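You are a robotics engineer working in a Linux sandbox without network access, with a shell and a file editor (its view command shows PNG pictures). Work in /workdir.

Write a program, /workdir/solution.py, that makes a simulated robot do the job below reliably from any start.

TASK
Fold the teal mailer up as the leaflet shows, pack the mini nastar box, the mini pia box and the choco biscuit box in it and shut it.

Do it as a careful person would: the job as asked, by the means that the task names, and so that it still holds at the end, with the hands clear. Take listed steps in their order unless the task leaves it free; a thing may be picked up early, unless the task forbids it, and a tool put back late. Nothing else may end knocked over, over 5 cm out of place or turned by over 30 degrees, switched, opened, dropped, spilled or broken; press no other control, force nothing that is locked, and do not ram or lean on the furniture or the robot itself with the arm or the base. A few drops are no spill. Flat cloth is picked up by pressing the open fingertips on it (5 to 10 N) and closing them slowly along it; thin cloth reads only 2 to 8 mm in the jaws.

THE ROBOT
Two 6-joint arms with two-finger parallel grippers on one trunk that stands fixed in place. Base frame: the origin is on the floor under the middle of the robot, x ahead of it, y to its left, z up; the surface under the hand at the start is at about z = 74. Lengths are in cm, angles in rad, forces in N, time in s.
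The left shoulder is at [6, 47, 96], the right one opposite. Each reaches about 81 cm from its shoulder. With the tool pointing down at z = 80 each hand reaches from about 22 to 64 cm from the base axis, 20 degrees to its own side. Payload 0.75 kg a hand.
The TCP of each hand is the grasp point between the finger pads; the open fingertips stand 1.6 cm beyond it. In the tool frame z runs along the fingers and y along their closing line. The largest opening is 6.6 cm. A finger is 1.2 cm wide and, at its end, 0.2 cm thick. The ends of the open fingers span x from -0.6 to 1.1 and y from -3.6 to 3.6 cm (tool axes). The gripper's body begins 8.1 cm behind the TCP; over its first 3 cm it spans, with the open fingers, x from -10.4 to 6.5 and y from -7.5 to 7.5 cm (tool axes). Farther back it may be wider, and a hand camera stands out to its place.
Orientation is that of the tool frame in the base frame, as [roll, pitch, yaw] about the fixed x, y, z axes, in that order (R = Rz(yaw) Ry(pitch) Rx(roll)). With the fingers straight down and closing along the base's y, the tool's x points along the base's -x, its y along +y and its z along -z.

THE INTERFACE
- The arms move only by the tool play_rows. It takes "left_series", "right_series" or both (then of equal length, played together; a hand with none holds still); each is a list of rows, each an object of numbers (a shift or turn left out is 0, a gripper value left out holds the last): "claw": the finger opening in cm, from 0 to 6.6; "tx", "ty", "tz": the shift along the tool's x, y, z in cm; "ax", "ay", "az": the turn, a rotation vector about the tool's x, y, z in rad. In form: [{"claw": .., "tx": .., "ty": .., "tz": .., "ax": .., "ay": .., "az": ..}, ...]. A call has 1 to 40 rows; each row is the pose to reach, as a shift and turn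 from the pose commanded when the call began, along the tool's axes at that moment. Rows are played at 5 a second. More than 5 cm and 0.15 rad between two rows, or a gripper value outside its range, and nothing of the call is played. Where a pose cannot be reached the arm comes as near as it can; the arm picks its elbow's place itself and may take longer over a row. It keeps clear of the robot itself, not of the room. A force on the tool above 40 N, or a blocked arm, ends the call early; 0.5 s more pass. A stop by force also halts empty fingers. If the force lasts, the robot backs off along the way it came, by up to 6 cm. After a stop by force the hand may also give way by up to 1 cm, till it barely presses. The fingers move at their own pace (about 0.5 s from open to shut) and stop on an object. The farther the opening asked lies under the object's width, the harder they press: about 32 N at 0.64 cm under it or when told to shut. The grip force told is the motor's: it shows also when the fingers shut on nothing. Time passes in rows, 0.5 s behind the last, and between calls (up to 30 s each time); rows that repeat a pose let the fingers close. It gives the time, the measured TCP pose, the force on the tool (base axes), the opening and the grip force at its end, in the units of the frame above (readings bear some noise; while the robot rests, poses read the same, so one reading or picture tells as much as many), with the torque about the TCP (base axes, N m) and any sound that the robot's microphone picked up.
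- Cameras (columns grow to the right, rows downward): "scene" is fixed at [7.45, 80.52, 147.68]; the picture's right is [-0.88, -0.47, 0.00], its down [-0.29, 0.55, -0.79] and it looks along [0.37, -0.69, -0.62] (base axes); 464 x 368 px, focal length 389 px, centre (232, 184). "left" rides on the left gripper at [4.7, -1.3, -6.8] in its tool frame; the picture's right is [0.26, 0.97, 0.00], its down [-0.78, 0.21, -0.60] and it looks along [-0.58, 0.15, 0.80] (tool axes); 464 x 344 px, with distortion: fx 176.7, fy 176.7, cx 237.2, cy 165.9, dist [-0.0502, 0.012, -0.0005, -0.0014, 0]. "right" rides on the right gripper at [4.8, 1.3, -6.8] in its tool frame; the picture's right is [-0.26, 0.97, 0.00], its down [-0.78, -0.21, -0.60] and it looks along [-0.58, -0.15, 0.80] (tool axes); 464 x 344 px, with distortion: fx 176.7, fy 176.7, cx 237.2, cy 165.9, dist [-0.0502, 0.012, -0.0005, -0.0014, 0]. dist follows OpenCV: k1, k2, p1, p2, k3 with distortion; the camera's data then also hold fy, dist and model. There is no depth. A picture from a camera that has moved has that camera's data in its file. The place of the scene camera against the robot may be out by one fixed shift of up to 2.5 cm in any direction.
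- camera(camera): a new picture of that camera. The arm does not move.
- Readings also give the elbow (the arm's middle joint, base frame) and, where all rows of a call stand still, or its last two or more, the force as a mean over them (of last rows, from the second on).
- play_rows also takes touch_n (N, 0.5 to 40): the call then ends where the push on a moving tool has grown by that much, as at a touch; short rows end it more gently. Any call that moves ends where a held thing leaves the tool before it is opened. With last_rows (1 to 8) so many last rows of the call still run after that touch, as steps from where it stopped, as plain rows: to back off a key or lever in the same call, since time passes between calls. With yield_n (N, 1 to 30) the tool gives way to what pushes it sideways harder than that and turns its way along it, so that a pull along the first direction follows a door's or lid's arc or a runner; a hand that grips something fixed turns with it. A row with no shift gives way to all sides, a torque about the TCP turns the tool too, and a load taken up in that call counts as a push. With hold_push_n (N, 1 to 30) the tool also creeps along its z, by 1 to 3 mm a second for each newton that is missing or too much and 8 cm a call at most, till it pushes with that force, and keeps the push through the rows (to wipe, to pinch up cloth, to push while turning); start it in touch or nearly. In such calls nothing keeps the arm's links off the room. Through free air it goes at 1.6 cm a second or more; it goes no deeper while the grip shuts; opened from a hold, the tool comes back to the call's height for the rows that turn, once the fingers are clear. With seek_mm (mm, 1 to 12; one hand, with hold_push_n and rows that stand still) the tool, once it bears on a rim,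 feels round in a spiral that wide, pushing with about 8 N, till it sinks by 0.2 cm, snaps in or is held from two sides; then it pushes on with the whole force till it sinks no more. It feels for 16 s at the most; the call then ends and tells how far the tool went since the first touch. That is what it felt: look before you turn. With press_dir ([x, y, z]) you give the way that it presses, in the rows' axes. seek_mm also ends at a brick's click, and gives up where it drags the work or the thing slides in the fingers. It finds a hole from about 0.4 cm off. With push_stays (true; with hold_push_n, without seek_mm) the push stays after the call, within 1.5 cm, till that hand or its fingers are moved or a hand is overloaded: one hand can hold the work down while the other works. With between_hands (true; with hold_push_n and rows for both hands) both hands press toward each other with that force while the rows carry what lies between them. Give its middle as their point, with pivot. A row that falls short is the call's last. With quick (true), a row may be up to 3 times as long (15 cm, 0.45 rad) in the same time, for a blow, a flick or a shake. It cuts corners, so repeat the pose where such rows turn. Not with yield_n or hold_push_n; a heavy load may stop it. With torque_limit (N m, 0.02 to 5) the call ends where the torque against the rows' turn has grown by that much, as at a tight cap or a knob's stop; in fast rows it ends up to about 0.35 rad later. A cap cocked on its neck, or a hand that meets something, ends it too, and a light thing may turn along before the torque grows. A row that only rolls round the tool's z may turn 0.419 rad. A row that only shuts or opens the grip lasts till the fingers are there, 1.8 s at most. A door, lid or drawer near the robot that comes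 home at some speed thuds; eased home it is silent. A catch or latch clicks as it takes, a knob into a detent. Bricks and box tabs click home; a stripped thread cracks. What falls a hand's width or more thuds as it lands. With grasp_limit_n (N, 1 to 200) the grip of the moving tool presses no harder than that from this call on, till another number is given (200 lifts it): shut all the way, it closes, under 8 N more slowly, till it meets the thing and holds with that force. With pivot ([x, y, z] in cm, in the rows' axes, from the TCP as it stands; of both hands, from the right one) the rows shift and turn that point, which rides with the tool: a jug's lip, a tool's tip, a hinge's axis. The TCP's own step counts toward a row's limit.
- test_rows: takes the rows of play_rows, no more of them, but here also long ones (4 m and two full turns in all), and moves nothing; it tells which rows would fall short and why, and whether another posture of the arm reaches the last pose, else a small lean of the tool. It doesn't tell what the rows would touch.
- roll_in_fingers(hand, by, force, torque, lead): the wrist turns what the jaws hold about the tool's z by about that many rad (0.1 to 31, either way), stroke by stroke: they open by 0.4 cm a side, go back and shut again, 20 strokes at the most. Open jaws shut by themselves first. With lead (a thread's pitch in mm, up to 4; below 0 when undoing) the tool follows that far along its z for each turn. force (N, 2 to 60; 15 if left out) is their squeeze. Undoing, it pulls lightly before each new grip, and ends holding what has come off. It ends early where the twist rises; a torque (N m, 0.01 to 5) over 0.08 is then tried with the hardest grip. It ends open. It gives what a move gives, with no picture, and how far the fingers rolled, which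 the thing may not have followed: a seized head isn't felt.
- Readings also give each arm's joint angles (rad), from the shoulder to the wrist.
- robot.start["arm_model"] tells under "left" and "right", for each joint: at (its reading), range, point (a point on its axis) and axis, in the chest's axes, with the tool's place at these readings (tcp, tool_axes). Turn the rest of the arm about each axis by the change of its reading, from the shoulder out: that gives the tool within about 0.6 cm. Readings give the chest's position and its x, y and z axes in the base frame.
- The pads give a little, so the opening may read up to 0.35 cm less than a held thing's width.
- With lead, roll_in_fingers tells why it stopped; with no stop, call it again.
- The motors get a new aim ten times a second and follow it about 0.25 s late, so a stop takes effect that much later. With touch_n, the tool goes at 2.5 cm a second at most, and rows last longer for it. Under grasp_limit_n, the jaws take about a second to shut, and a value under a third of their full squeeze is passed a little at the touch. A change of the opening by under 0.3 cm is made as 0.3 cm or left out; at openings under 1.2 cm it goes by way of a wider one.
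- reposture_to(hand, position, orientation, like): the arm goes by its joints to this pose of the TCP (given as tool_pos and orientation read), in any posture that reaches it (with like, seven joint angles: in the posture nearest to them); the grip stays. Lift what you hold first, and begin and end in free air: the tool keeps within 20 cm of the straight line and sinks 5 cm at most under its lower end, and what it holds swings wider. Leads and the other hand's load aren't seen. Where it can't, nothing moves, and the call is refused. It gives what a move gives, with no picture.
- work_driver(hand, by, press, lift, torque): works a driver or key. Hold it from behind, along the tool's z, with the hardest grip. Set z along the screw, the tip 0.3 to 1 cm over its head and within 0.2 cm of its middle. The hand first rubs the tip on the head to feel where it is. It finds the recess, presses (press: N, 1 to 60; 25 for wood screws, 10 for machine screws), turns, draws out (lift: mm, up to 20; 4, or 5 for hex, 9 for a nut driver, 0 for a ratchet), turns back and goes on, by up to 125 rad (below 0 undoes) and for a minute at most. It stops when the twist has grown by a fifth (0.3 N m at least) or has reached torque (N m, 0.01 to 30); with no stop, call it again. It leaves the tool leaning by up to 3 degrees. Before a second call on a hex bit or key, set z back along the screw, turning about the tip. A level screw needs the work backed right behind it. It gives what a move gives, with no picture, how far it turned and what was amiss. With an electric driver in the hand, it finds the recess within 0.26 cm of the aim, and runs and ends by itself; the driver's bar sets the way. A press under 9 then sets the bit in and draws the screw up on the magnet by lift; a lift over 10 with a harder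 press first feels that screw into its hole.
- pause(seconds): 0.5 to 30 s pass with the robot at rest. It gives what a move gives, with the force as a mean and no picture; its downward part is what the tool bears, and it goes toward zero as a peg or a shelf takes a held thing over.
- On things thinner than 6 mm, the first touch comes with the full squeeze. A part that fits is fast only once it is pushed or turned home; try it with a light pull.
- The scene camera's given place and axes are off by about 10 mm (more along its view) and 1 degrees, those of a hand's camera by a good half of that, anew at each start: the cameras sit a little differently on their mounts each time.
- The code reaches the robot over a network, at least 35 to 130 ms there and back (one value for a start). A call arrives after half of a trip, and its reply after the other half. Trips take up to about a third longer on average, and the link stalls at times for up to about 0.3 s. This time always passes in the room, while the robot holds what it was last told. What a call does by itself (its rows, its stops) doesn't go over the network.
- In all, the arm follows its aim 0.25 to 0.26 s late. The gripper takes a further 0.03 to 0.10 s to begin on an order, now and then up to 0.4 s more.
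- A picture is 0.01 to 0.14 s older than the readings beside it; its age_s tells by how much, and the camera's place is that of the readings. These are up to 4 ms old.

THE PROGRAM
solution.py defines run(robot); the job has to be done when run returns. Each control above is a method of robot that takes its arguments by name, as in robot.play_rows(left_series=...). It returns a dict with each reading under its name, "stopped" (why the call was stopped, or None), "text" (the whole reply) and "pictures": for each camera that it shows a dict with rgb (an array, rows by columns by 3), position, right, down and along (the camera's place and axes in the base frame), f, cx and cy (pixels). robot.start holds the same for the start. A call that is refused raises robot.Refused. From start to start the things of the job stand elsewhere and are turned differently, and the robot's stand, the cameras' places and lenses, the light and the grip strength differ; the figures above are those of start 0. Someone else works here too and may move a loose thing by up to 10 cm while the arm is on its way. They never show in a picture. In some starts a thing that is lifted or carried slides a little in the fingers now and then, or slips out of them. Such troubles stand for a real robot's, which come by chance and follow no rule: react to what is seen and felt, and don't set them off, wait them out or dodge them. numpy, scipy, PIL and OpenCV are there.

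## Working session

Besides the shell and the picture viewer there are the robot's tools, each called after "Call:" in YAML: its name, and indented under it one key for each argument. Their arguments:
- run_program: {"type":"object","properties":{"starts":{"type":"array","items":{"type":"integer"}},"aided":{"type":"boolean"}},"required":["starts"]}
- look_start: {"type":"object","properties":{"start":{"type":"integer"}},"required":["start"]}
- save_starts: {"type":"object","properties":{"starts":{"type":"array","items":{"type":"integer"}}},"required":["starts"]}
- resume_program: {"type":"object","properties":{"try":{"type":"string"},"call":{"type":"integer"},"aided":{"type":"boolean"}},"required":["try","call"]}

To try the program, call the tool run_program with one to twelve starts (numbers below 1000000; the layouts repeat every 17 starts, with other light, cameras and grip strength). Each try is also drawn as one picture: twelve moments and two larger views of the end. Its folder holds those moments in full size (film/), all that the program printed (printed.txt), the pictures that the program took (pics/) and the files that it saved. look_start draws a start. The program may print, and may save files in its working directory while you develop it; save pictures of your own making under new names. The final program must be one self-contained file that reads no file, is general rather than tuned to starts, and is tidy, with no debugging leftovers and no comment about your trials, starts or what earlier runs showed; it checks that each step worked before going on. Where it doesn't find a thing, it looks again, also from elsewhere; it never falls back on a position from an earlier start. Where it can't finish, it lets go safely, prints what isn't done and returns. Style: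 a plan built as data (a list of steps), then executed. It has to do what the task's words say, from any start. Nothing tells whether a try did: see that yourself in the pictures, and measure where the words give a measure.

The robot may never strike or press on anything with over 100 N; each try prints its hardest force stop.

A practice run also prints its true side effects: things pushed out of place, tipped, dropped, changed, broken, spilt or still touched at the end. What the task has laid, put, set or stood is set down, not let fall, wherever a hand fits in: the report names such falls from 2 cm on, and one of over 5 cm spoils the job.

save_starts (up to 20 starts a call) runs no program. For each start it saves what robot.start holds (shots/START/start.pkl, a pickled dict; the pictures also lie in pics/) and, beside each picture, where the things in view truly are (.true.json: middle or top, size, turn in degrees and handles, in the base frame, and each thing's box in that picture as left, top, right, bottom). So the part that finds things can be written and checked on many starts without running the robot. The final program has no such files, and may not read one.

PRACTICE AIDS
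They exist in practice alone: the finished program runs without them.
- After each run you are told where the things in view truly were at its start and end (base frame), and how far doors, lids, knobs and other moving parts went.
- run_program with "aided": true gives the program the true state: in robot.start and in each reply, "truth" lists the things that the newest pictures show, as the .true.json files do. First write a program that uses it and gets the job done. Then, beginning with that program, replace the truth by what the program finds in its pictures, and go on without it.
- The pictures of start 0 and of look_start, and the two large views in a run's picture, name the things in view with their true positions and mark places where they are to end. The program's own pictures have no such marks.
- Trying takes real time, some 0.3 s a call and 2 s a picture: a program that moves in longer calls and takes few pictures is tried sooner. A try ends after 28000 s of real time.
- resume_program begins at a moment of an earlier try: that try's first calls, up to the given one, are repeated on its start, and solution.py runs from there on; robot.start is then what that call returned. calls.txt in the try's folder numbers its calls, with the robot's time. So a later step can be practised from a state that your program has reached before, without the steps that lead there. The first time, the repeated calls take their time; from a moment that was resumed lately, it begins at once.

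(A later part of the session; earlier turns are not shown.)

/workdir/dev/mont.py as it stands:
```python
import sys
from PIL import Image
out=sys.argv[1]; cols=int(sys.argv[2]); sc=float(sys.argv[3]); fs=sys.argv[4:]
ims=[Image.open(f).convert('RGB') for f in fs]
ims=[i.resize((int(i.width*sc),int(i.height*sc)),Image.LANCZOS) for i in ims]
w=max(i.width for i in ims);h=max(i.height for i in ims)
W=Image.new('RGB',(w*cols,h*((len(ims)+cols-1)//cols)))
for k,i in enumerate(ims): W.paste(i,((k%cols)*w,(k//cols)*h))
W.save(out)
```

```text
truly, parts that move: teal mailer right lid wing turns from 90 (shut) to 0 (open) degrees: 0 at the start, -22.6 to 164.3 on the way, 94.7 at the end; teal mailer right back ear turns from 90 (shut) to 0 (open) degrees: 0 at the start, -72.9 to 162.7 on the way, 89.6 at the end; teal mailer right inner wall turns from 90 (shut) to 0 (open) degrees: 0 at the start, 0 to 109.4 on the way, 86.1 at the end; teal mailer right wall top turns from 90 (shut) to 0 (open) degrees: 0 at the start, -0.1 to 99 on the way, 93.3 at the end; teal mailer right outer wall turns from 90 (shut) to 0 (open) degrees: -0 at the start, -0 to 90.4 on the way, 89.6 at the end; teal mailer left outer wall turns from 90 (shut) to 0 (open) degrees: -0 at the start, -0 to 90.5 on the way, 89.6 at the end; teal mailer left back ear turns from 90 (shut) to 0 (open) degrees: 0 at the start, -72.9 to 159.6 on the way, 89.4 at the end; teal mailer left wall top turns from 90 (shut) to 0 (open) degrees: 0 at the start, -0.1 to 95.3 on the way, 94.8 at the end
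The mailer is folded, packed and shut.

start 132: the program ran to its end; ended at 1602 s after 722 calls; force stops 1, the hardest at 40 N; side effects: none; picture: runs/089_start132/film.png
truly, at the start (base frame, cm): teal mailer middle [26.4, -14.9, 74.1], turned -100.0 degrees; mini nastar box middle [35.5, 30.3, 74.8], turned 95.0 degrees; teal mailer inside top [26.8, -15.0, 74.3], turned -100.0 degrees; mini pia box middle [32.7, -45.2, 74.8], turned -31.0 degrees; choco biscuit box middle [45.5, -32.1, 74.8], turned -122.0 degrees; teal mailer left wall top middle [29.2, 1.4, 74.1], turned to 0.0 degrees (shut 90.0, open 0.0); teal mailer left back ear middle [36.5, -5.8, 74.1], turned to 0.0 degrees (shut 90.0, open 0.0); teal mailer left inner wall middle [29.9, 5.2, 74.1], turned to 0.0 degrees (shut 90.0, open 0.0); teal mailer left outer wall middle [28.5, -2.6, 74.1], turned to -0.0 degrees (shut 90.0, open 0.0); teal mailer left lid wing middle [44.7, -7.6, 74.1], turned to 0.0 degrees (shut 90.0, open 0.0); teal mailer left front ear middle [19.9, -2.9, 74.1], turned to -0.0 degrees (shut 90.0, open 0.0); teal mailer back wall middle [34.8, -16.4, 74.1], turned to -0.0 degrees (shut 90.0, open 0.0); teal mailer right inner wall middle [22.9, -35.0, 74.1], turned to 0.0 degrees (shut 90.0, open 0.0); teal mailer right wall top middle [23.5, -31.1, 74.1], turned to 0.0 degrees (shut 90.0, open 0.0); teal mailer lid middle [43.1, -17.8, 74.1], turned to -0.0 degrees (shut 90.0, open 0.0); teal mailer right back ear middle [32.8, -26.8, 74.1], turned to 0.0 degrees (shut 90.0, open 0.0)
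truly, at the end (base frame, cm): teal mailer middle [36.9, -3.9, 74.1], turned -89.0 degrees; teal mailer right wall top middle [37.1, -12.4, 81.4], turned to 93.6 degrees (shut 90.0, open 0.0); teal mailer left wall top middle [36.8, 4.6, 81.4], turned to 94.1 degrees (shut 90.0, open 0.0); teal mailer right outer wall middle [37.1, -12.7, 77.8], turned to 89.6 degrees (shut 90.0, open 0.0); teal mailer left outer wall middle [36.8, 5.0, 77.8], turned to 89.7 degrees (shut 90.0, open 0.0); teal mailer right inner wall middle [37.1, -12.0, 77.8], turned to 85.8 degrees (shut 90.0, open 0.0); teal mailer right lid wing middle [37.3, -11.4, 78.6], turned to 95.2 degrees (shut 90.0, open 0.0); teal mailer left inner wall middle [36.8, 4.2, 77.8], turned to 85.3 degrees (shut 90.0, open 0.0); teal mailer left lid wing middle [37.1, 3.6, 78.6], turned to 95.2 degrees (shut 90.0, open 0.0); teal mailer lid middle [37.0, -3.9, 81.3], turned to 91.3 degrees (shut 90.0, open 0.0); teal mailer tuck flap middle [32.3, -4.0, 77.8], turned to 88.4 degrees (shut 90.0, open 0.0); teal mailer front wall middle [32.0, -4.0, 77.8], turned to 89.3 degrees (shut 90.0, open 0.0); teal mailer back wall middle [41.8, -3.8, 77.8], turned to 91.0 degrees (shut 90.0, open 0.0); leaflet middle [61.1, 29.6, 87.3], turned -81.0 degrees
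truly, parts that move: teal mailer left wall top turns from 90 (shut) to 0 (open) degrees: 0 at the start, -0.1 to 98.8 on the way, 94.1 at the end; teal mailer left back ear turns from 90 (shut) to 0 (open) degrees: 0 at the start, -73.9 to 160 on the way, 89.8 at the end; teal mailer left inner wall turns from 90 (shut) to 0 (open) degrees: 0 at the start, -0.4 to 109.8 on the way, 85.3 at the end; teal mailer left outer wall turns from 90 (shut) to 0 (open) degrees: -0 at the start, -0 to 90.5 on the way, 89.7 at the end; teal mailer left lid wing turns from 90 (shut) to 0 (open) degrees: 0 at the start, 0 to 163.6 on the way, 95.2 at the end; teal mailer left front ear turns from 90 (shut) to 0 (open) degrees: -0 at the start, -48.5 to 160 on the way, 89.8 at the end; teal mailer back wall turns from 90 (shut) to 0 (open) degrees: -0 at the start, -0 to 95.2 on the way, 91 at the end; teal mailer right inner wall turns from 90 (shut) to 0 (open) degrees: 0 at the start, 0 to 111.6 on the way, 85.8 at the end
In the move crease_back, a hand was stopped.
The mailer is folded, packed and shut.

start 133: the program ran to its end; ended at 1523 s after 716 calls; force stops 0; side effects: none; picture: runs/089_start133/film.png
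truly, at the start (base frame, cm): teal mailer middle [35.8, 3.4, 74.1], turned -121.0 degrees; mini nastar box middle [49.6, 37.0, 74.8], turned -66.0 degrees; teal mailer inside top [36.1, 3.2, 74.3], turned -121.0 degrees; mini pia box middle [38.3, -29.1, 74.8], turned 3.0 degrees; choco biscuit box middle [62.2, -21.7, 74.8], turned 173.0 degrees; teal mailer left outer wall middle [42.2, 14.1, 74.1], turned to -0.0 degrees (shut 90.0, open 0.0); teal mailer left front ear middle [34.1, 16.8, 74.1], turned to -0.0 degrees (shut 90.0, open 0.0); teal mailer left wall top middle [44.3, 17.5, 74.1], turned to 0.0 degrees (shut 90.0, open 0.0); teal mailer left inner wall middle [46.3, 20.9, 74.1], turned to 0.0 degrees (shut 90.0, open 0.0); teal mailer left back ear middle [48.5, 8.2, 74.1], turned to 0.0 degrees (shut 90.0, open 0.0); teal mailer front wall middle [28.5, 7.8, 74.1], turned to -0.0 degrees (shut 90.0, open 0.0); teal mailer back wall middle [43.1, -1.0, 74.1], turned to -0.0 degrees (shut 90.0, open 0.0); teal mailer right wall top middle [27.3, -10.7, 74.1], turned to 0.0 degrees (shut 90.0, open 0.0); teal mailer right back ear middle [37.5, -10.1, 74.1], turned to 0.0 degrees (shut 90.0, open 0.0); teal mailer right inner wall middle [25.3, -14.1, 74.1], turned to 0.0 degrees (shut 90.0, open 0.0); teal mailer right outer wall middle [29.3, -7.3, 74.1], turned to -0.0 degrees (shut 90.0, open 0.0)
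truly, at the end (base frame, cm): teal mailer middle [38.4, -1.2, 74.1], turned -90.0 degrees; mini pia box middle [38.4, -1.3, 76.7], turned -92.0 degrees; teal mailer left wall top middle [38.4, 7.3, 81.4], turned to 94.3 degrees (shut 90.0, open 0.0); teal mailer right wall top middle [38.3, -9.7, 81.4], turned to 93.7 degrees (shut 90.0, open 0.0); teal mailer left outer wall middle [38.4, 7.6, 77.8], turned to 89.7 degrees (shut 90.0, open 0.0); teal mailer right outer wall middle [38.3, -10.1, 77.8], turned to 89.6 degrees (shut 90.0, open 0.0); teal mailer left inner wall middle [38.4, 6.9, 77.8], turned to 85.1 degrees (shut 90.0, open 0.0); teal mailer left lid wing middle [38.7, 6.3, 78.6], turned to 94.2 degrees (shut 90.0, open 0.0); teal mailer right inner wall middle [38.3, -9.3, 77.8], turned to 85.7 degrees (shut 90.0, open 0.0); teal mailer right lid wing middle [38.6, -8.7, 78.6], turned to 95.5 degrees (shut 90.0, open 0.0); teal mailer lid middle [38.4, -1.2, 81.2], turned to 91.4 degrees (shut 90.0, open 0.0); teal mailer tuck flap middle [33.7, -1.2, 77.7], turned to 88.3 degrees (shut 90.0, open 0.0); teal mailer front wall middle [33.4, -1.2, 77.8], turned to 89.3 degrees (shut 90.0, open 0.0)
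truly, parts that move: teal mailer left outer wall turns from 90 (shut) to 0 (open) degrees: -0 at the start, -0.1 to 90.5 on the way, 89.7 at the end; teal mailer left front ear turns from 90 (shut) to 0 (open) degrees: -0 at the start, -40.3 to 164.9 on the way, 89.6 at the end; teal mailer left wall top turns from 90 (shut) to 0 (open) degrees: 0 at the start, 0 to 98.9 on the way, 94.3 at the end; teal mailer left inner wall turns from 90 (shut) to 0 (open) degrees: 0 at the start, 0 to 110.6 on the way, 85.1 at the end; teal mailer left back ear turns from 90 (shut) to 0 (open) degrees: 0 at the start, -73.1 to 159.3 on the way, 89.5 at the end; teal mailer front wall turns from 90 (shut) to 0 (open) degrees: -0 at the start, -0 to 151.8 on the way, 89.3 at the end; teal mailer back wall turns from 90 (shut) to 0 (open) degrees: -0 at the start, -0 to 96.9 on the way, 91 at the end; teal mailer right wall top turns from 90 (shut) to 0 (open) degrees: 0 at the start, -0.1 to 98.9 on the way, 93.7 at the end
The mailer is folded, packed and shut.

start 134: the program ran to its end; ended at 1471 s after 691 calls; force stops 0; side effects: none; picture: runs/089_start134/film.png
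truly, at the start (base frame, cm): teal mailer middle [31.6, 2.1, 74.1], turned -100.0 degrees; mini nastar box middle [40.4, 35.1, 74.8], turned -99.0 degrees; teal mailer inside top [32.0, 2.0, 74.3], turned -100.0 degrees; mini pia box middle [44.8, -36.5, 74.8], turned -2.0 degrees; choco biscuit box middle [40.9, -23.2, 74.8], turned 68.0 degrees; teal mailer left outer wall middle [33.8, 14.4, 74.1], turned to -0.0 degrees (shut 90.0, open 0.0); teal mailer left back ear middle [41.8, 11.1, 74.1], turned to 0.0 degrees (shut 90.0, open 0.0); teal mailer left wall top middle [34.5, 18.3, 74.1], turned to 0.0 degrees (shut 90.0, open 0.0); teal mailer left front ear middle [25.3, 14.0, 74.1], turned to -0.0 degrees (shut 90.0, open 0.0); teal mailer back wall middle [40.1, 0.6, 74.1], turned to -0.0 degrees (shut 90.0, open 0.0); teal mailer front wall middle [23.3, 3.6, 74.1], turned to -0.0 degrees (shut 90.0, open 0.0); teal mailer left inner wall middle [35.2, 22.1, 74.1], turned to 0.0 degrees (shut 90.0, open 0.0); teal mailer left lid wing middle [50.0, 9.3, 74.1], turned to 0.0 degrees (shut 90.0, open 0.0); teal mailer lid middle [48.3, -0.9, 74.1], turned to -0.0 degrees (shut 90.0, open 0.0); teal mailer right back ear middle [38.0, -9.9, 74.1], turned to 0.0 degrees (shut 90.0, open 0.0); teal mailer right inner wall middle [28.1, -18.0, 74.1], turned to 0.0 degrees (shut 90.0, open 0.0)
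truly, at the end (base frame, cm): teal mailer middle [38.2, -1.7, 74.1], turned -87.0 degrees; teal mailer right wall top middle [38.7, -10.2, 81.4], turned to 93.3 degrees (shut 90.0, open 0.0); teal mailer left wall top middle [37.8, 6.8, 81.4], turned to 94.4 degrees (shut 90.0, open 0.0); teal mailer left outer wall middle [37.8, 7.1, 77.8], turned to 89.7 degrees (shut 90.0, open 0.0); teal mailer right outer wall middle [38.7, -10.6, 77.8], turned to 89.6 degrees (shut 90.0, open 0.0); teal mailer left inner wall middle [37.8, 6.4, 77.8], turned to 85.1 degrees (shut 90.0, open 0.0); teal mailer right lid wing middle [38.9, -9.1, 78.6], turned to 95.7 degrees (shut 90.0, open 0.0); teal mailer left lid wing middle [38.1, 5.7, 78.6], turned to 96.5 degrees (shut 90.0, open 0.0); teal mailer lid middle [38.3, -1.7, 81.2], turned to 91.4 degrees (shut 90.0, open 0.0); teal mailer tuck flap middle [33.6, -2.0, 77.7], turned to 88.3 degrees (shut 90.0, open 0.0); teal mailer front wall middle [33.3, -2.0, 77.8], turned to 89.3 degrees (shut 90.0, open 0.0)
truly, parts that move: teal mailer left outer wall turns from 90 (shut) to 0 (open) degrees: -0 at the start, -0.1 to 90.4 on the way, 89.7 at the end; teal mailer left back ear turns from 90 (shut) to 0 (open) degrees: 0 at the start, -75.1 to 159.8 on the way, 89.5 at the end; teal mailer left wall top turns from 90 (shut) to 0 (open) degrees: 0 at the start, 0 to 94.7 on the way, 94.4 at the end; teal mailer left front ear turns from 90 (shut) to 0 (open) degrees: -0 at the start, -41.4 to 159.2 on the way, 89.5 at the end; teal mailer back wall turns from 90 (shut) to 0 (open) degrees: -0 at the start, -0 to 97.7 on the way, 91 at the end; teal mailer front wall turns from 90 (shut) to 0 (open) degrees: -0 at the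 start, -0 to 152 on the way, 89.3 at the end; teal mailer left inner wall turns from 90 (shut) to 0 (open) degrees: 0 at the start, 0 to 110.3 on the way, 85.1 at the end; teal mailer left lid wing turns from 90 (shut) to 0 (open) degrees: 0 at the start, 0 to 165.4 on the way, 96.5 at the end
In the move pack, the choco biscuit box has been moved.
The mailer is folded, packed and shut.

start 135: the program ran to its end; ended at 1511 s after 735 calls; force stops 0; side effects: none; picture: runs/089_start135/film.png
truly, at the start (base frame, cm): teal mailer middle [35.6, 1.4, 74.1], turned -67.0 degrees; mini nastar box middle [38.8, 32.4, 74.8], turned 78.0 degrees; teal mailer inside top [36.0, 1.5, 74.3], turned -67.0 degrees; mini pia box middle [39.6, -28.8, 74.8], turned 117.0 degrees; choco biscuit box middle [60.6, -21.9, 74.8], turned -82.0 degrees; teal mailer left outer wall middle [30.7, 12.9, 74.1], turned to -0.0 degrees (shut 90.0, open 0.0); teal mailer left back ear middle [39.1, 14.5, 74.1], turned to 0.0 degrees (shut 90.0, open 0.0); teal mailer left wall top middle [29.1, 16.5, 74.1], turned to 0.0 degrees (shut 90.0, open 0.0); teal mailer left front ear middle [23.7, 7.9, 74.1], turned to -0.0 degrees (shut 90.0, open 0.0); teal mailer back wall middle [43.5, 4.8, 74.1], turned to -0.0 degrees (shut 90.0, open 0.0); teal mailer left inner wall middle [27.6, 20.1, 74.1], turned to 0.0 degrees (shut 90.0, open 0.0); teal mailer front wall middle [27.8, -2.0, 74.1], turned to -0.0 degrees (shut 90.0, open 0.0); teal mailer left lid wing middle [47.0, 17.5, 74.1], turned to 0.0 degrees (shut 90.0, open 0.0); teal mailer lid middle [51.2, 8.1, 74.1], turned to -0.0 degrees (shut 90.0, open 0.0); teal mailer right front ear middle [32.1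, -11.7, 74.1], turned to -0.0 degrees (shut 90.0, open 0.0); teal mailer right back ear middle [47.5, -5.1, 74.1], turned to 0.0 degrees (shut 90.0, open 0.0)
truly, at the end (base frame, cm): teal mailer middle [36.6, -1.8, 74.1], turned -84.0 degrees; teal mailer right wall top middle [37.4, -10.3, 81.5], turned to 89.0 degrees (shut 90.0, open 0.0); teal mailer left wall top middle [35.7, 6.6, 81.4], turned to 94.1 degrees (shut 90.0, open 0.0); teal mailer right outer wall middle [37.5, -10.6, 77.8], turned to 89.6 degrees (shut 90.0, open 0.0); teal mailer left outer wall middle [35.6, 7.0, 77.8], turned to 89.7 degrees (shut 90.0, open 0.0); teal mailer right inner wall middle [37.4, -9.9, 77.9], turned to 90.4 degrees (shut 90.0, open 0.0); teal mailer left inner wall middle [35.7, 6.3, 77.8], turned to 85.3 degrees (shut 90.0, open 0.0); teal mailer left lid wing middle [36.0, 5.7, 78.6], turned to 92.8 degrees (shut 90.0, open 0.0); teal mailer lid middle [36.6, -1.8, 81.2], turned to 91.4 degrees (shut 90.0, open 0.0); teal mailer tuck flap middle [31.9, -2.3, 77.7], turned to 88.3 degrees (shut 90.0, open 0.0); teal mailer front wall middle [31.6, -2.3, 77.8], turned to 89.3 degrees (shut 90.0, open 0.0)
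truly, parts that move: teal mailer left outer wall turns from 90 (shut) to 0 (open) degrees: -0 at the start, -0 to 90.5 on the way, 89.7 at the end; teal mailer left back ear turns from 90 (shut) to 0 (open) degrees: 0 at the start, -74.7 to 158.8 on the way, 89.4 at the end; teal mailer left wall top turns from 90 (shut) to 0 (open) degrees: 0 at the start, -0.1 to 98 on the way, 94.1 at the end; teal mailer left front ear turns from 90 (shut) to 0 (open) degrees: -0 at the start, -26.6 to 161.6 on the way, 89.9 at the end; teal mailer back wall turns from 90 (shut) to 0 (open) degrees: -0 at the start, -0 to 99.2 on the way, 91 at the end; teal mailer left inner wall turns from 90 (shut) to 0 (open) degrees: 0 at the start, 0 to 110.8 on the way, 85.3 at the end; teal mailer front wall turns from 90 (shut) to 0 (open) degrees: -0 at the start, -0 to 147.8 on the way, 89.3 at the end; teal mailer left lid wing turns from 90 (shut) to 0 (open) degrees: 0 at the start, 0 to 163.2 on the way, 92.8 at the end
The mailer is folded, packed and shut.

start 136: the program ran to its end; ended at 1477 s after 698 calls; force stops 0; side effects: none; picture: runs/089_start136/film.png
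truly, at the start (base frame, cm): teal mailer middle [29.2, -5.7, 74.1], turned -84.0 degrees; mini nastar box middle [46.1, 26.9, 74.8], turned -18.0 degrees; teal mailer inside top [29.6, -5.6, 74.3], turned -84.0 degrees; mini pia box middle [57.4, -21.1, 74.8], turned -151.0 degrees; choco biscuit box middle [48.9, -38.7, 74.8], turned 165.0 degrees; teal mailer right inner wall middle [31.2, -25.9, 74.1], turned to 0.0 degrees (shut 90.0, open 0.0); teal mailer right wall top middle [30.8, -22.1, 74.1], turned to 0.0 degrees (shut 90.0, open 0.0); teal mailer right outer wall middle [30.4, -18.1, 74.1], turned to -0.0 degrees (shut 90.0, open 0.0); teal mailer right back ear middle [38.6, -15.4, 74.1], turned to 0.0 degrees (shut 90.0, open 0.0); teal mailer left outer wall middle [28.0, 6.8, 74.1], turned to -0.0 degrees (shut 90.0, open 0.0); teal mailer left wall top middle [27.6, 10.7, 74.1], turned to 0.0 degrees (shut 90.0, open 0.0); teal mailer left inner wall middle [27.2, 14.6, 74.1], turned to 0.0 degrees (shut 90.0, open 0.0); teal mailer right front ear middle [21.9, -17.1, 74.1], turned to -0.0 degrees (shut 90.0, open 0.0); teal mailer left front ear middle [19.8, 4.1, 74.1], turned to -0.0 degrees (shut 90.0, open 0.0); teal mailer left back ear middle [36.5, 5.8, 74.1], turned to 0.0 degrees (shut 90.0, open 0.0); teal mailer right lid wing middle [47.0, -14.3, 74.1], turned to 0.0 degrees (shut 90.0, open 0.0)
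truly, at the end (base frame, cm): teal mailer middle [35.9, -3.0, 74.1], turned -85.0 degrees; teal mailer right wall top middle [36.6, -11.5, 81.4], turned to 93.8 degrees (shut 90.0, open 0.0); teal mailer left wall top middle [35.2, 5.5, 81.4], turned to 94.1 degrees (shut 90.0, open 0.0); teal mailer right outer wall middle [36.6, -11.8, 77.8], turned to 89.6 degrees (shut 90.0, open 0.0); teal mailer left outer wall middle [35.1, 5.8, 77.8], turned to 89.7 degrees (shut 90.0, open 0.0); teal mailer right inner wall middle [36.6, -11.1, 77.8], turned to 85.6 degrees (shut 90.0, open 0.0); teal mailer right lid wing middle [36.8, -10.5, 78.6], turned to 93.9 degrees (shut 90.0, open 0.0); teal mailer left inner wall middle [35.2, 5.1, 77.8], turned to 85.4 degrees (shut 90.0, open 0.0); teal mailer left lid wing middle [35.5, 4.5, 78.6], turned to 94.3 degrees (shut 90.0, open 0.0); teal mailer lid middle [35.9, -3.0, 81.2], turned to 91.4 degrees (shut 90.0, open 0.0); teal mailer tuck flap middle [31.3, -3.4, 77.7], turned to 88.2 degrees (shut 90.0, open 0.0); teal mailer front wall middle [31.0, -3.4, 77.8], turned to 89.3 degrees (shut 90.0, open 0.0); leaflet middle [72.3, 35.6, 87.3], turned -96.0 degrees
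truly, parts that move: teal mailer right inner wall turns from 90 (shut) to 0 (open) degrees: 0 at the start, 0 to 110 on the way, 85.6 at the end; teal mailer right wall top turns from 90 (shut) to 0 (open) degrees: 0 at the start, -0.1 to 98 on the way, 93.8 at the end; teal mailer right outer wall turns from 90 (shut) to 0 (open) degrees: -0 at the start, -0 to 90.4 on the way, 89.6 at the end; teal mailer right back ear turns from 90 (shut) to 0 (open) degrees: 0 at the start, -72.3 to 158.1 on the way, 89.4 at the end; teal mailer left outer wall turns from 90 (shut) to 0 (open) degrees: -0 at the start, -0.1 to 90.5 on the way, 89.7 at the end; teal mailer left wall top turns from 90 (shut) to 0 (open) degrees: 0 at the start, 0 to 97.8 on the way, 94.1 at the end; teal mailer left inner wall turns from 90 (shut) to 0 (open) degrees: 0 at the start, 0 to 110.9 on the way, 85.4 at the end; teal mailer right front ear turns from 90 (shut) to 0 (open) degrees: -0 at the start, -32.1 to 161.1 on the way, 89.4 at the end
In the move pack, the mini pia box has been moved.
The mailer is folded, packed and shut.

start 137: the program ran to its end; ended at 1567 s after 727 calls; force stops 0; side effects: none; picture: runs/089_start137/film.png
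truly, at the start (base frame, cm): teal mailer middle [29.9, -17.9, 74.1], turned -94.0 degrees; mini nastar box middle [39.7, 12.9, 74.8], turned -166.0 degrees; teal mailer inside top [30.3, -18.0, 74.3], turned -94.0 degrees; mini pia box middle [40.9, -44.5, 74.8], turned -91.0 degrees; choco biscuit box middle [63.4, -33.5, 74.8], turned -118.0 degrees; teal mailer left wall top middle [31.0, -1.5, 74.1], turned to 0.0 degrees (shut 90.0, open 0.0); teal mailer left inner wall middle [31.3, 2.4, 74.1], turned to 0.0 degrees (shut 90.0, open 0.0); teal mailer left outer wall middle [30.7, -5.5, 74.1], turned to -0.0 degrees (shut 90.0, open 0.0); teal mailer left front ear middle [22.2, -6.7, 74.1], turned to -0.0 degrees (shut 90.0, open 0.0); teal mailer left back ear middle [39.0, -7.9, 74.1], turned to 0.0 degrees (shut 90.0, open 0.0); teal mailer front wall middle [21.4, -17.3, 74.1], turned to -0.0 degrees (shut 90.0, open 0.0); teal mailer back wall middle [38.4, -18.5, 74.1], turned to -0.0 degrees (shut 90.0, open 0.0); teal mailer left lid wing middle [47.4, -8.8, 74.1], turned to 0.0 degrees (shut 90.0, open 0.0); teal mailer right inner wall middle [28.4, -38.3, 74.1], turned to 0.0 degrees (shut 90.0, open 0.0); teal mailer right wall top middle [28.7, -34.4, 74.1], turned to 0.0 degrees (shut 90.0, open 0.0); teal mailer lid middle [46.8, -19.1, 74.1], turned to -0.0 degrees (shut 90.0, open 0.0)
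truly, at the end (base frame, cm): teal mailer middle [37.6, -2.4, 74.1], turned -89.0 degrees; mini pia box middle [37.6, -2.6, 76.7], turned -90.0 degrees; teal mailer right wall top middle [37.8, -11.0, 81.4], turned to 93.3 degrees (shut 90.0, open 0.0); teal mailer left wall top middle [37.4, 6.1, 81.4], turned to 94.2 degrees (shut 90.0, open 0.0); teal mailer left outer wall middle [37.4, 6.4, 77.8], turned to 89.7 degrees (shut 90.0, open 0.0); teal mailer right outer wall middle [37.8, -11.3, 77.8], turned to 89.6 degrees (shut 90.0, open 0.0); teal mailer left inner wall middle [37.4, 5.7, 77.8], turned to 85.2 degrees (shut 90.0, open 0.0); teal mailer right inner wall middle [37.8, -10.6, 77.9], turned to 86.2 degrees (shut 90.0, open 0.0); teal mailer left lid wing middle [37.7, 5.0, 78.6], turned to 95.3 degrees (shut 90.0, open 0.0); teal mailer right lid wing middle [38.0, -9.9, 78.6], turned to 95.1 degrees (shut 90.0, open 0.0); teal mailer lid middle [37.6, -2.4, 81.3], turned to 91.4 degrees (shut 90.0, open 0.0); teal mailer tuck flap middle [32.9, -2.6, 77.8], turned to 88.3 degrees (shut 90.0, open 0.0); teal mailer front wall middle [32.6, -2.6, 77.8], turned to 89.3 degrees (shut 90.0, open 0.0); leaflet middle [74.3, 18.6, 87.3], turned -97.0 degrees
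truly, parts that move: teal mailer left wall top turns from 90 (shut) to 0 (open) degrees: 0 at the start, 0 to 98.9 on the way, 94.2 at the end; teal mailer left inner wall turns from 90 (shut) to 0 (open) degrees: 0 at the start, 0 to 111 on the way, 85.2 at the end; teal mailer left outer wall turns from 90 (shut) to 0 (open) degrees: -0 at the start, -0.1 to 90.4 on the way, 89.7 at the end; teal mailer left front ear turns from 90 (shut) to 0 (open) degrees: -0 at the start, -38.9 to 158.9 on the way, 89.9 at the end; teal mailer left back ear turns from 90 (shut) to 0 (open) degrees: 0 at the start, -69.2 to 156.8 on the way, 89.9 at the end; teal mailer front wall turns from 90 (shut) to 0 (open) degrees: -0 at the start, -0 to 151.2 on the way, 89.3 at the end; teal mailer back wall turns from 90 (shut) to 0 (open) degrees: -0 at the start, -0 to 98.5 on the way, 91 at the end; teal mailer left lid wing turns from 90 (shut) to 0 (open) degrees: 0 at the start, 0 to 165.2 on the way, 95.3 at the end
The mailer is folded, packed and shut.
```

```bash
cd /workdir && python3 dev/mont.py m.png 4 0.55 $(for s in $(seq 126 137); do ls runs/089_start$s/film/11_*; done); cmp solution.py runs/089_start137/solution.py && cmp solution.py runs/088_start116/solution.py && echo same; grep -n -E "open\(|pickle|truth|import |DEV|dev\.|/workdir|imwrite|\.save|print\(|sleep" solution.py; echo ---; grep -n -i -E "#.*(start|trial|run |tried|earlier)" solution.py; echo ---; sed -n 1,335p solution.py
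```

```text
same
7:import re
8:from collections import Counter, namedtuple
9:from itertools import islice, product
11:import numpy as np
12:import cv2
13:from scipy.linalg import block_diag
14:from scipy.ndimage import map_coordinates
15:from scipy.optimize import minimize
16:from scipy.spatial.distance import cdist
17:from scipy.spatial.transform import Rotation
812:def footprint(outlines, poses):
857:                cells |= footprint([rectangle(*GOODS[name])], [place])
1311:            return np.array(min(poses, key=lambda pose: (footprint(outlines, [pose]) & obstacles).sum()), float)
1329:            swept = footprint(BLANK, bent(*bend))
1336:        return footprint(ROOM, self.workplaces) | grown(footprint(BLANK, self.route()), 2)
1341:                if place is None or (footprint([rectangle(*GOODS[name])], [place]) & room).any()]
1487:        others = self.bench.goods(but=name) | footprint(BLANK[:1] if self.locked else BLANK, [self.box.pose]) * bool(self.locked)
1488:        return not (footprint(FINGERS, [place]) & others).any() and any(self.grips(hand, place))
1493:        obstacles = self.bench.goods(but=name) | footprint(BLANK[:1] if self.locked else BLANK, [self.box.pose])
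1496:        shifts.sort(key=lambda d: (footprint(outline, [place + d * f for f in (0.5, 1)]) & obstacles).sum() // 4)
1843:                    print(f'While drawing back, {trouble}.')
1865:            print(f'In the move {move}, {trouble}.')
1904:            print(f'Could not {task}: {trouble}. Not done:', '; '.join(task for task, _ in PLAN[index:]))
1908:        print('The mailer is folded, packed and shut.')
---
---
"""Fold the teal mailer up, pack the three small boxes in it and shut it.

PLAN lists the tasks. Each step of a task names a move, the hold of the other hand and a goal; after every move the
cameras measure the mailer's place and folds, and the move is repeated until its goal is reached.
Lengths are in cm, forces in N, and angles other than the joints' in degrees.
"""
import re
from collections import Counter, namedtuple
from itertools import islice, product

import numpy as np
import cv2
from scipy.linalg import block_diag
from scipy.ndimage import map_coordinates
from scipy.optimize import minimize
from scipy.spatial.distance import cdist
from scipy.spatial.transform import Rotation

HANDS = ('left', 'right')
SIDE = {'left': -1, 'right': 1}
OTHER = {'left': 'right', 'right': 'left'}
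UP = np.array([0, 0, 1.0])
OPEN = 6.6
TIP = np.array([0.38, 0, 1.62])                      # middle of the fingertips, tool frame
JOINTS = [0, 1, 3, 4, 5, 6]
STIFFNESS = np.array([75, 250, 227, 78, 100, 10.4])  # N m / rad
LAG = np.array([4.5, 11, 8, 3, 3.5, 7]) * 1e-3       # rad by which friction holds a joint back
STAND = np.array([17.6, 84.3])                       # the robot's base board reaches that far ahead and up
HULL = np.array([(x, s * y, z) for s in (-1, 1) for x, y, z in (  # outer corners of the open gripper, from its tips
    (-2.9, 6, -6), (2.4, 6, -6), (-2.2, 6.2, -9), (1.8, 6.2, -9), (0, 7.6, -9.9), (6.1, 2.4, -8.2), (-10.9, 2.1, -10.8))])


class Trouble(Exception):
    """A step did not work out."""


class Slipped(Trouble):
    """A hand has lost what it carried."""


class Cramped(Trouble):
    """A hand had no room in front of the robot's own body."""


def sind(a):
    return np.sin(np.radians(a))


def cosd(a):
    return np.cos(np.radians(a))


def unit(v):
    v = np.asarray(v, float)
    return v / np.linalg.norm(v)


def rot(v):
    return cv2.Rodrigues(np.asarray(v, float))[0]


def rotvec(R):
    return Rotation.from_matrix(R).as_rotvec()


def wrap(a, period=360):
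    return (a + period / 2) % period - period / 2


def span(a, b, step):
    """Values from a (left out) to b in even steps."""
    return np.linspace(a, b, int(np.ceil(abs(b - a) / step)) + 1)[1:]


class Aim:
    """Where the middle of the fingertips is to be, how the tool lies, its opening and the force it exerts."""

    def __init__(self, p, R, claw, push=(0, 0, 0)):
        self.p, self.R, self.claw, self.push = np.array(p, float), R, claw, np.array(push, float)

    def but(self, shift=0.0, back=0.0, claw=None, push=None):
        return Aim(self.p + shift - back * self.R[:, 2], self.R, self.claw if claw is None else claw,
                   self.push if push is None else push)

    def towards(self, other, f):
        return Aim(self.p + f * (other.p - self.p), self.R @ rot(f * rotvec(self.R.T @ other.R)),
                   self.claw + f * (other.claw - self.claw), self.push + f * (other.push - self.push))


class Arm:
    """Kinematics of one arm, with the offsets between its read and its true joint angles."""

    def __init__(self, model, chest):
        self.at = np.array(model['at'])[JOINTS]
        self.low, self.high = np.array(model['range'])[JOINTS].T + [[0.03], [-0.03]]
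        self.points = np.array(model['point'])[JOINTS] + chest
        self.axes = [unit(model['axis'][j]) for j in JOINTS]
        self.tcp = np.array(model['tcp']) + chest
        self.tool = Rotation.from_matrix(np.array(model['tool_axes']).T).as_matrix()
        self.offsets = np.zeros(6)
        self.lag = np.zeros(6)
        self.sag = np.zeros(6)
        self.q = self.q_aim = self.q_sent = self.aim = self.width = None

    def chain(self, q):
        R, t, axes, points = np.eye(3), np.zeros(3), [], []
        for axis, point, angle in zip(self.axes, self.points, q - self.at):
            axes.append(R @ axis)
            points.append(R @ point + t)
            turn = rot(axis * angle)
            t, R = t + R @ (point - turn @ point), R @ turn
        return R @ self.tcp + t, R @ self.tool, np.array(axes), np.array(points)

    def tip(self, q):
        p, R, axes, points = self.chain(q + self.offsets)
        return p + R @ TIP, R, axes, points

    def solve(self, aim, q, spare=0.0):
        """Joint angles near q that reach the aim, or None. The tool's roll may fall short by spare."""
        more = np.array([0, 0, 0, 0, 0, spare])
        for _ in range(60):
            p, R, axes, points = self.tip(q)
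            error = np.r_[aim.p - p, 20 * rotvec(aim.R @ R.T)]
            if np.abs(error).max() < 0.004:
                return np.clip(q, self.low, self.high)
            J = np.vstack([np.cross(axes, p - points).T, 20 * axes.T])
            step = np.linalg.solve(J.T @ J + 0.05 * np.eye(6), J.T @ error)
            q = np.clip(q + step / max(1, np.abs(step).max() / 0.3), self.low - more, self.high + more)
        return None

    def posture(self, aim):
        """Joint angles for the aim with the elbow up and the wrist bent down, or None."""
        x, y, _ = aim.p - 21.7 * aim.R[:, 2] - self.points[1]
        for roll in (0, -1.6, 1.6, -2.8, 2.8):
            q = self.solve(aim, np.array([np.arctan2(y, x) * self.axes[0][2], 0.4, 1.3, 0, 1.2, roll]))
            if q is not None and q[4] > 0.15 and q[2] > 0.3 and abs(q[3]) < 2.75:
                return q
        return None

    def track(self, aims, last, q, step=None, spare=0.3):
        """Rows of (joint angles, aim) along straight lines from last through the aims, step cm or one aim a row."""
        rows = []
        for aim in aims:
            count = max(1, np.linalg.norm(aim.p - last.p) / step, np.linalg.norm(aim.push - last.push) / 3,
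                        np.linalg.norm(rotvec(last.R.T @ aim.R)) / 0.11) if step else 1
            for f in span(0, 1, 1 / count + 1e-9):
                between = last.towards(aim, f)
                q = self.solve(between, q, spare)
                if q is None:
                    raise Trouble(f'a hand cannot reach {between.p.round()}')
                rows.append((q, between))
            last = aim
        return rows

    def can(self, first, *aims, margin=0.0):
        """Whether the hand gets through these aims with its elbow bent and clear of the robot."""
        q = self.posture(first)
        try:
            rows = q is not None and [(q, first)] + self.track(aims, first, q, 4, spare=0)
        except Trouble:
            return False
        return rows and all(q[2] > 0.45 and (q + self.strain(q, aim.push) <= self.high).all() and self.is_clear(aim, margin)
                            for q, aim in rows)

    def is_clear(self, aim, margin):
        """Whether the gripper keeps off the base board and the shoulder."""
        hull = aim.p + HULL @ aim.R.T
        at_board = (hull[:, ::2] < STAND + margin).all(axis=1)
        at_shoulder = np.hypot(*(hull - self.points[0])[:, :2].T) < 11 + margin
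        return not (at_board | at_shoulder).any()

    def strain(self, q, push):
        """The angles by which the soft joints give while the hand exerts the push."""
        p, _, axes, points = self.tip(q)
        return np.cross(axes, p - points) @ push / 100 / STIFFNESS

    def command(self, q, push):
        """Joint angles to send so that the soft joints come to q and exert the push."""
        self.lag = np.clip(self.lag + 3 * (q - self.q_aim), -LAG, LAG)
        self.q_aim = q
        return q + self.lag + self.sag + self.strain(q, push)

    def parts(self, sent):
        """How many rows the way from the last command to this one takes."""
        (p1, R1), (p2, R2) = self.chain(self.q_sent)[:2], self.chain(sent)[:2]
        return int(max(np.linalg.norm(p2 - p1) / 4.4, np.linalg.norm(rotvec(R1.T @ R2)) / 0.135,
                       np.abs(sent - self.q_sent).max() / 0.25)) + 1

    def send(self, origin, sent, aim, parts):
        """The rows that lead on to the command sent, in a call that begins at the command origin."""
        (p0, R0), rows = self.chain(origin)[:2], []
        for k in range(1, parts + 1):
            p, R = self.chain(self.q_sent + (sent - self.q_sent) * k / parts)[:2]
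            values = np.r_[R0.T @ (p - p0), rotvec(R0.T @ R), np.clip(aim.claw, 0, OPEN)]
            rows.append(dict(zip(('tx', 'ty', 'tz', 'ax', 'ay', 'az', 'claw'), map(float, values))))
        self.q_sent, self.aim = sent, aim
        return rows

    def calibrate(self, offsets):
        self.offsets = offsets
        self.aim = Aim(*self.tip(self.q_aim)[:2], self.aim.claw, self.aim.push)

    def settle(self):
        """Take the measured pose as the commanded one."""
        self.q_aim = self.q_sent = self.q
        self.lag, self.sag = np.zeros(6), np.zeros(6)
        self.aim = Aim(*self.tip(self.q)[:2], self.aim.claw if self.aim else self.width)


class Rig:
    """Moves the two arms."""

    def __init__(self, robot):
        self.robot = robot
        self.loaded = False
        self.clicks = 0
        start = robot.start
        self.arms = {h: Arm(start['arm_model'][h], start['chest position']) for h in HANDS}
        self.note(start)
        for arm in self.arms.values():
            arm.settle()

    def note(self, reply):
        self.reply = reply
        self.clicks += 'click' in reply.get('text', '')
        for hand, arm in self.arms.items():
            arm.q = np.array(reply[hand + '_joint angles'])[JOINTS]
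            arm.width = reply[hand + '_gripper_width']

    def play(self, tracks, **options):
        """Play, for one hand or both, lists of (joint angles, aim)."""
        arms = [self.arms[hand] for hand in tracks]
        rows = list(zip(*[[(arm.command(q, aim.push), aim) for q, aim in track] for arm, track in zip(arms, tracks.values())]))
        while rows:
            series, used, origins = {hand + '_series': [] for hand in tracks}, [], [arm.q_sent for arm in arms]
            for index, row in enumerate(rows):
                parts = max(arm.parts(sent) for arm, (sent, _) in zip(arms, row))
                if len(used) + parts > 40:
                    break
                used += [index + 1] * parts
                for arm, origin, (sent, aim), lines in zip(arms, origins, row, series.values()):
                    lines += arm.send(origin, sent, aim, parts)
            try:
                self.note(self.robot.play_rows(**series, **options))
                stop = self.reply['stopped']
            except self.robot.Refused as refusal:
                stop = str(refusal)
            if stop and 'held thing left' in stop and not self.loaded:
                for hand, arm in self.arms.items():
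                    arm.q_sent = arm.q
                    if hand not in tracks:
                        self.play({hand: [(arm.q_aim, arm.aim)]})
                row = re.search(r'row (\d+)', stop)
                rows = rows[used[min(int(row[1]), len(used)) - 1 if row else -1]:] or rows[-1:]
            elif stop or 'out of reach' in self.reply['text']:
                for arm in self.arms.values() if stop else arms:
                    arm.settle()
                if stop and 'held thing left' in stop:
                    raise Slipped('the load has slipped')
                if "robot's body" in self.reply['text']:
                    raise Cramped('a hand came too near the robot')
                raise Trouble('a hand was stopped' if stop else 'a hand fell short')
            else:
                rows = rows[used[-1]:]

    def go(self, hand, *aims, step=1.0, rest=1, **options):
        """Move the fingertips along straight lines through the aims, step cm a row."""
        arm = self.arms[hand]
        track = arm.track(aims, arm.aim, arm.q_aim, step)
        self.play({hand: track + track[-1:] * rest}, **options)

    def together(self, courses):
        """Move both hands in step, with one row for each of their aims."""
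        self.play({hand: arm.track(courses[hand], arm.aim, arm.q_aim) for hand, arm in self.arms.items()})

    def swing(self, hand, aim):
        """Move through free air by the joints."""
        arm = self.arms[hand]
        goal = arm.posture(aim)
        if goal is None:
            raise Trouble(f'the {hand} hand cannot reach {aim.p.round()}')
        rows = max(np.abs(goal - arm.q_aim).max() / 0.12, np.linalg.norm(aim.p - arm.aim.p) / 3.5, 1)
        self.play({hand: [(arm.q_aim + f * (goal - arm.q_aim), aim) for f in span(0, 1, 1 / rows)]})
        self.learn(hand)

    def learn(self, hand):
        """At rest in free air: note how far the joints hang off their command."""
        arm = self.arms[hand]
        arm.sag += 0.6 * (arm.q_aim - arm.q)

    def trim(self, hand, tolerance=0.15):
        """Shift the command until the soft arm has truly come to its aim."""
        arm = self.arms[hand]
        goal = arm.aim.p
        for _ in range(3):
            error = goal - arm.tip(arm.q)[0]
            if not tolerance < np.linalg.norm(error) < 2.5:
                break
            self.go(hand, arm.aim.but(np.clip(0.8 * error, -1, 1)))

    def dwell(self, hand):
        """Keep a fold at its aim for some seconds, while its crease gives."""
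        arm = self.arms[hand]
        goal = arm.aim.p
        for _ in range(3):
            self.wait(0.8)
            self.go(hand, arm.aim.but(np.clip(0.7 * (goal - arm.tip(arm.q)[0]), -0.7, 0.7)))
        self.wait(2.5)

    def lower(self, hand, height, force):
        """Lower the fingertips in small steps to the height, unless that takes more than the force. Returns the way left."""
        arm, held_up = self.arms[hand], False
        while True:
            left = arm.tip(arm.q)[0][2] - height
            if held_up or left < 0.12 or arm.aim.p[2] < height - 0.8:
                return left
            give = arm.tip(arm.q + arm.strain(arm.q, force * UP))[0][2] - height - left
            self.go(hand, arm.aim.but(-min(left, 0.25, max(give, 0.06)) * UP))
            held_up = self.bearing(hand) > force

    def bearing(self, hand):
        """The force that holds the hand up."""
        return self.reply.get(hand + '_mean force', self.reply[hand + '_force'])[2]

    def grip(self, hand, claw, limit=200, rest=3):
        self.go(hand, self.arms[hand].aim.but(claw=claw), rest=rest, grasp_limit_n=limit)

    def wait(self, seconds):
        self.note(self.robot.pause(seconds=seconds))


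# The mailer. Its frame: u along the long side, v toward the lid, w up; fold angles in degrees.
TABLE = 74.0
CARD = 0.3
WALL_V, WALL_H, EAR_U, SIDE_U, LID_V, WING_U, FLAP_V = 4.9, 7.3, 8.48, 8.83, 12.19, 7.68, 21.66
```

View /workdir/m.png

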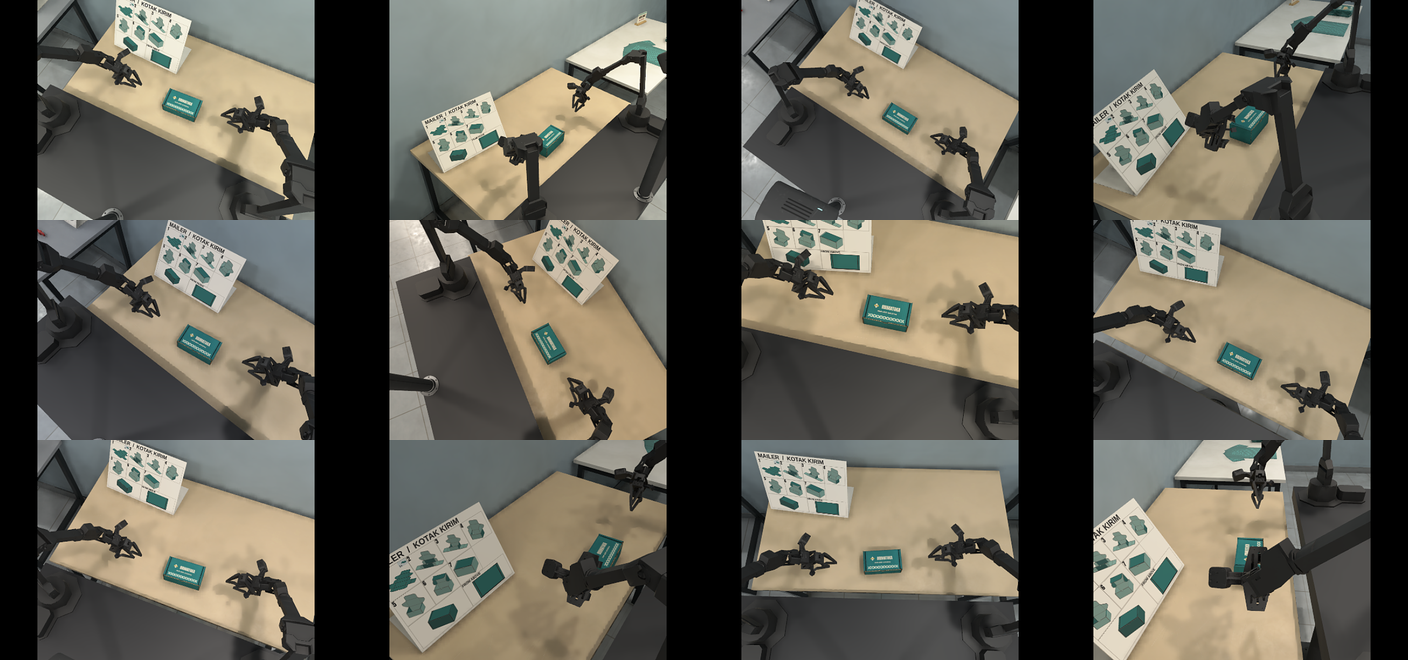

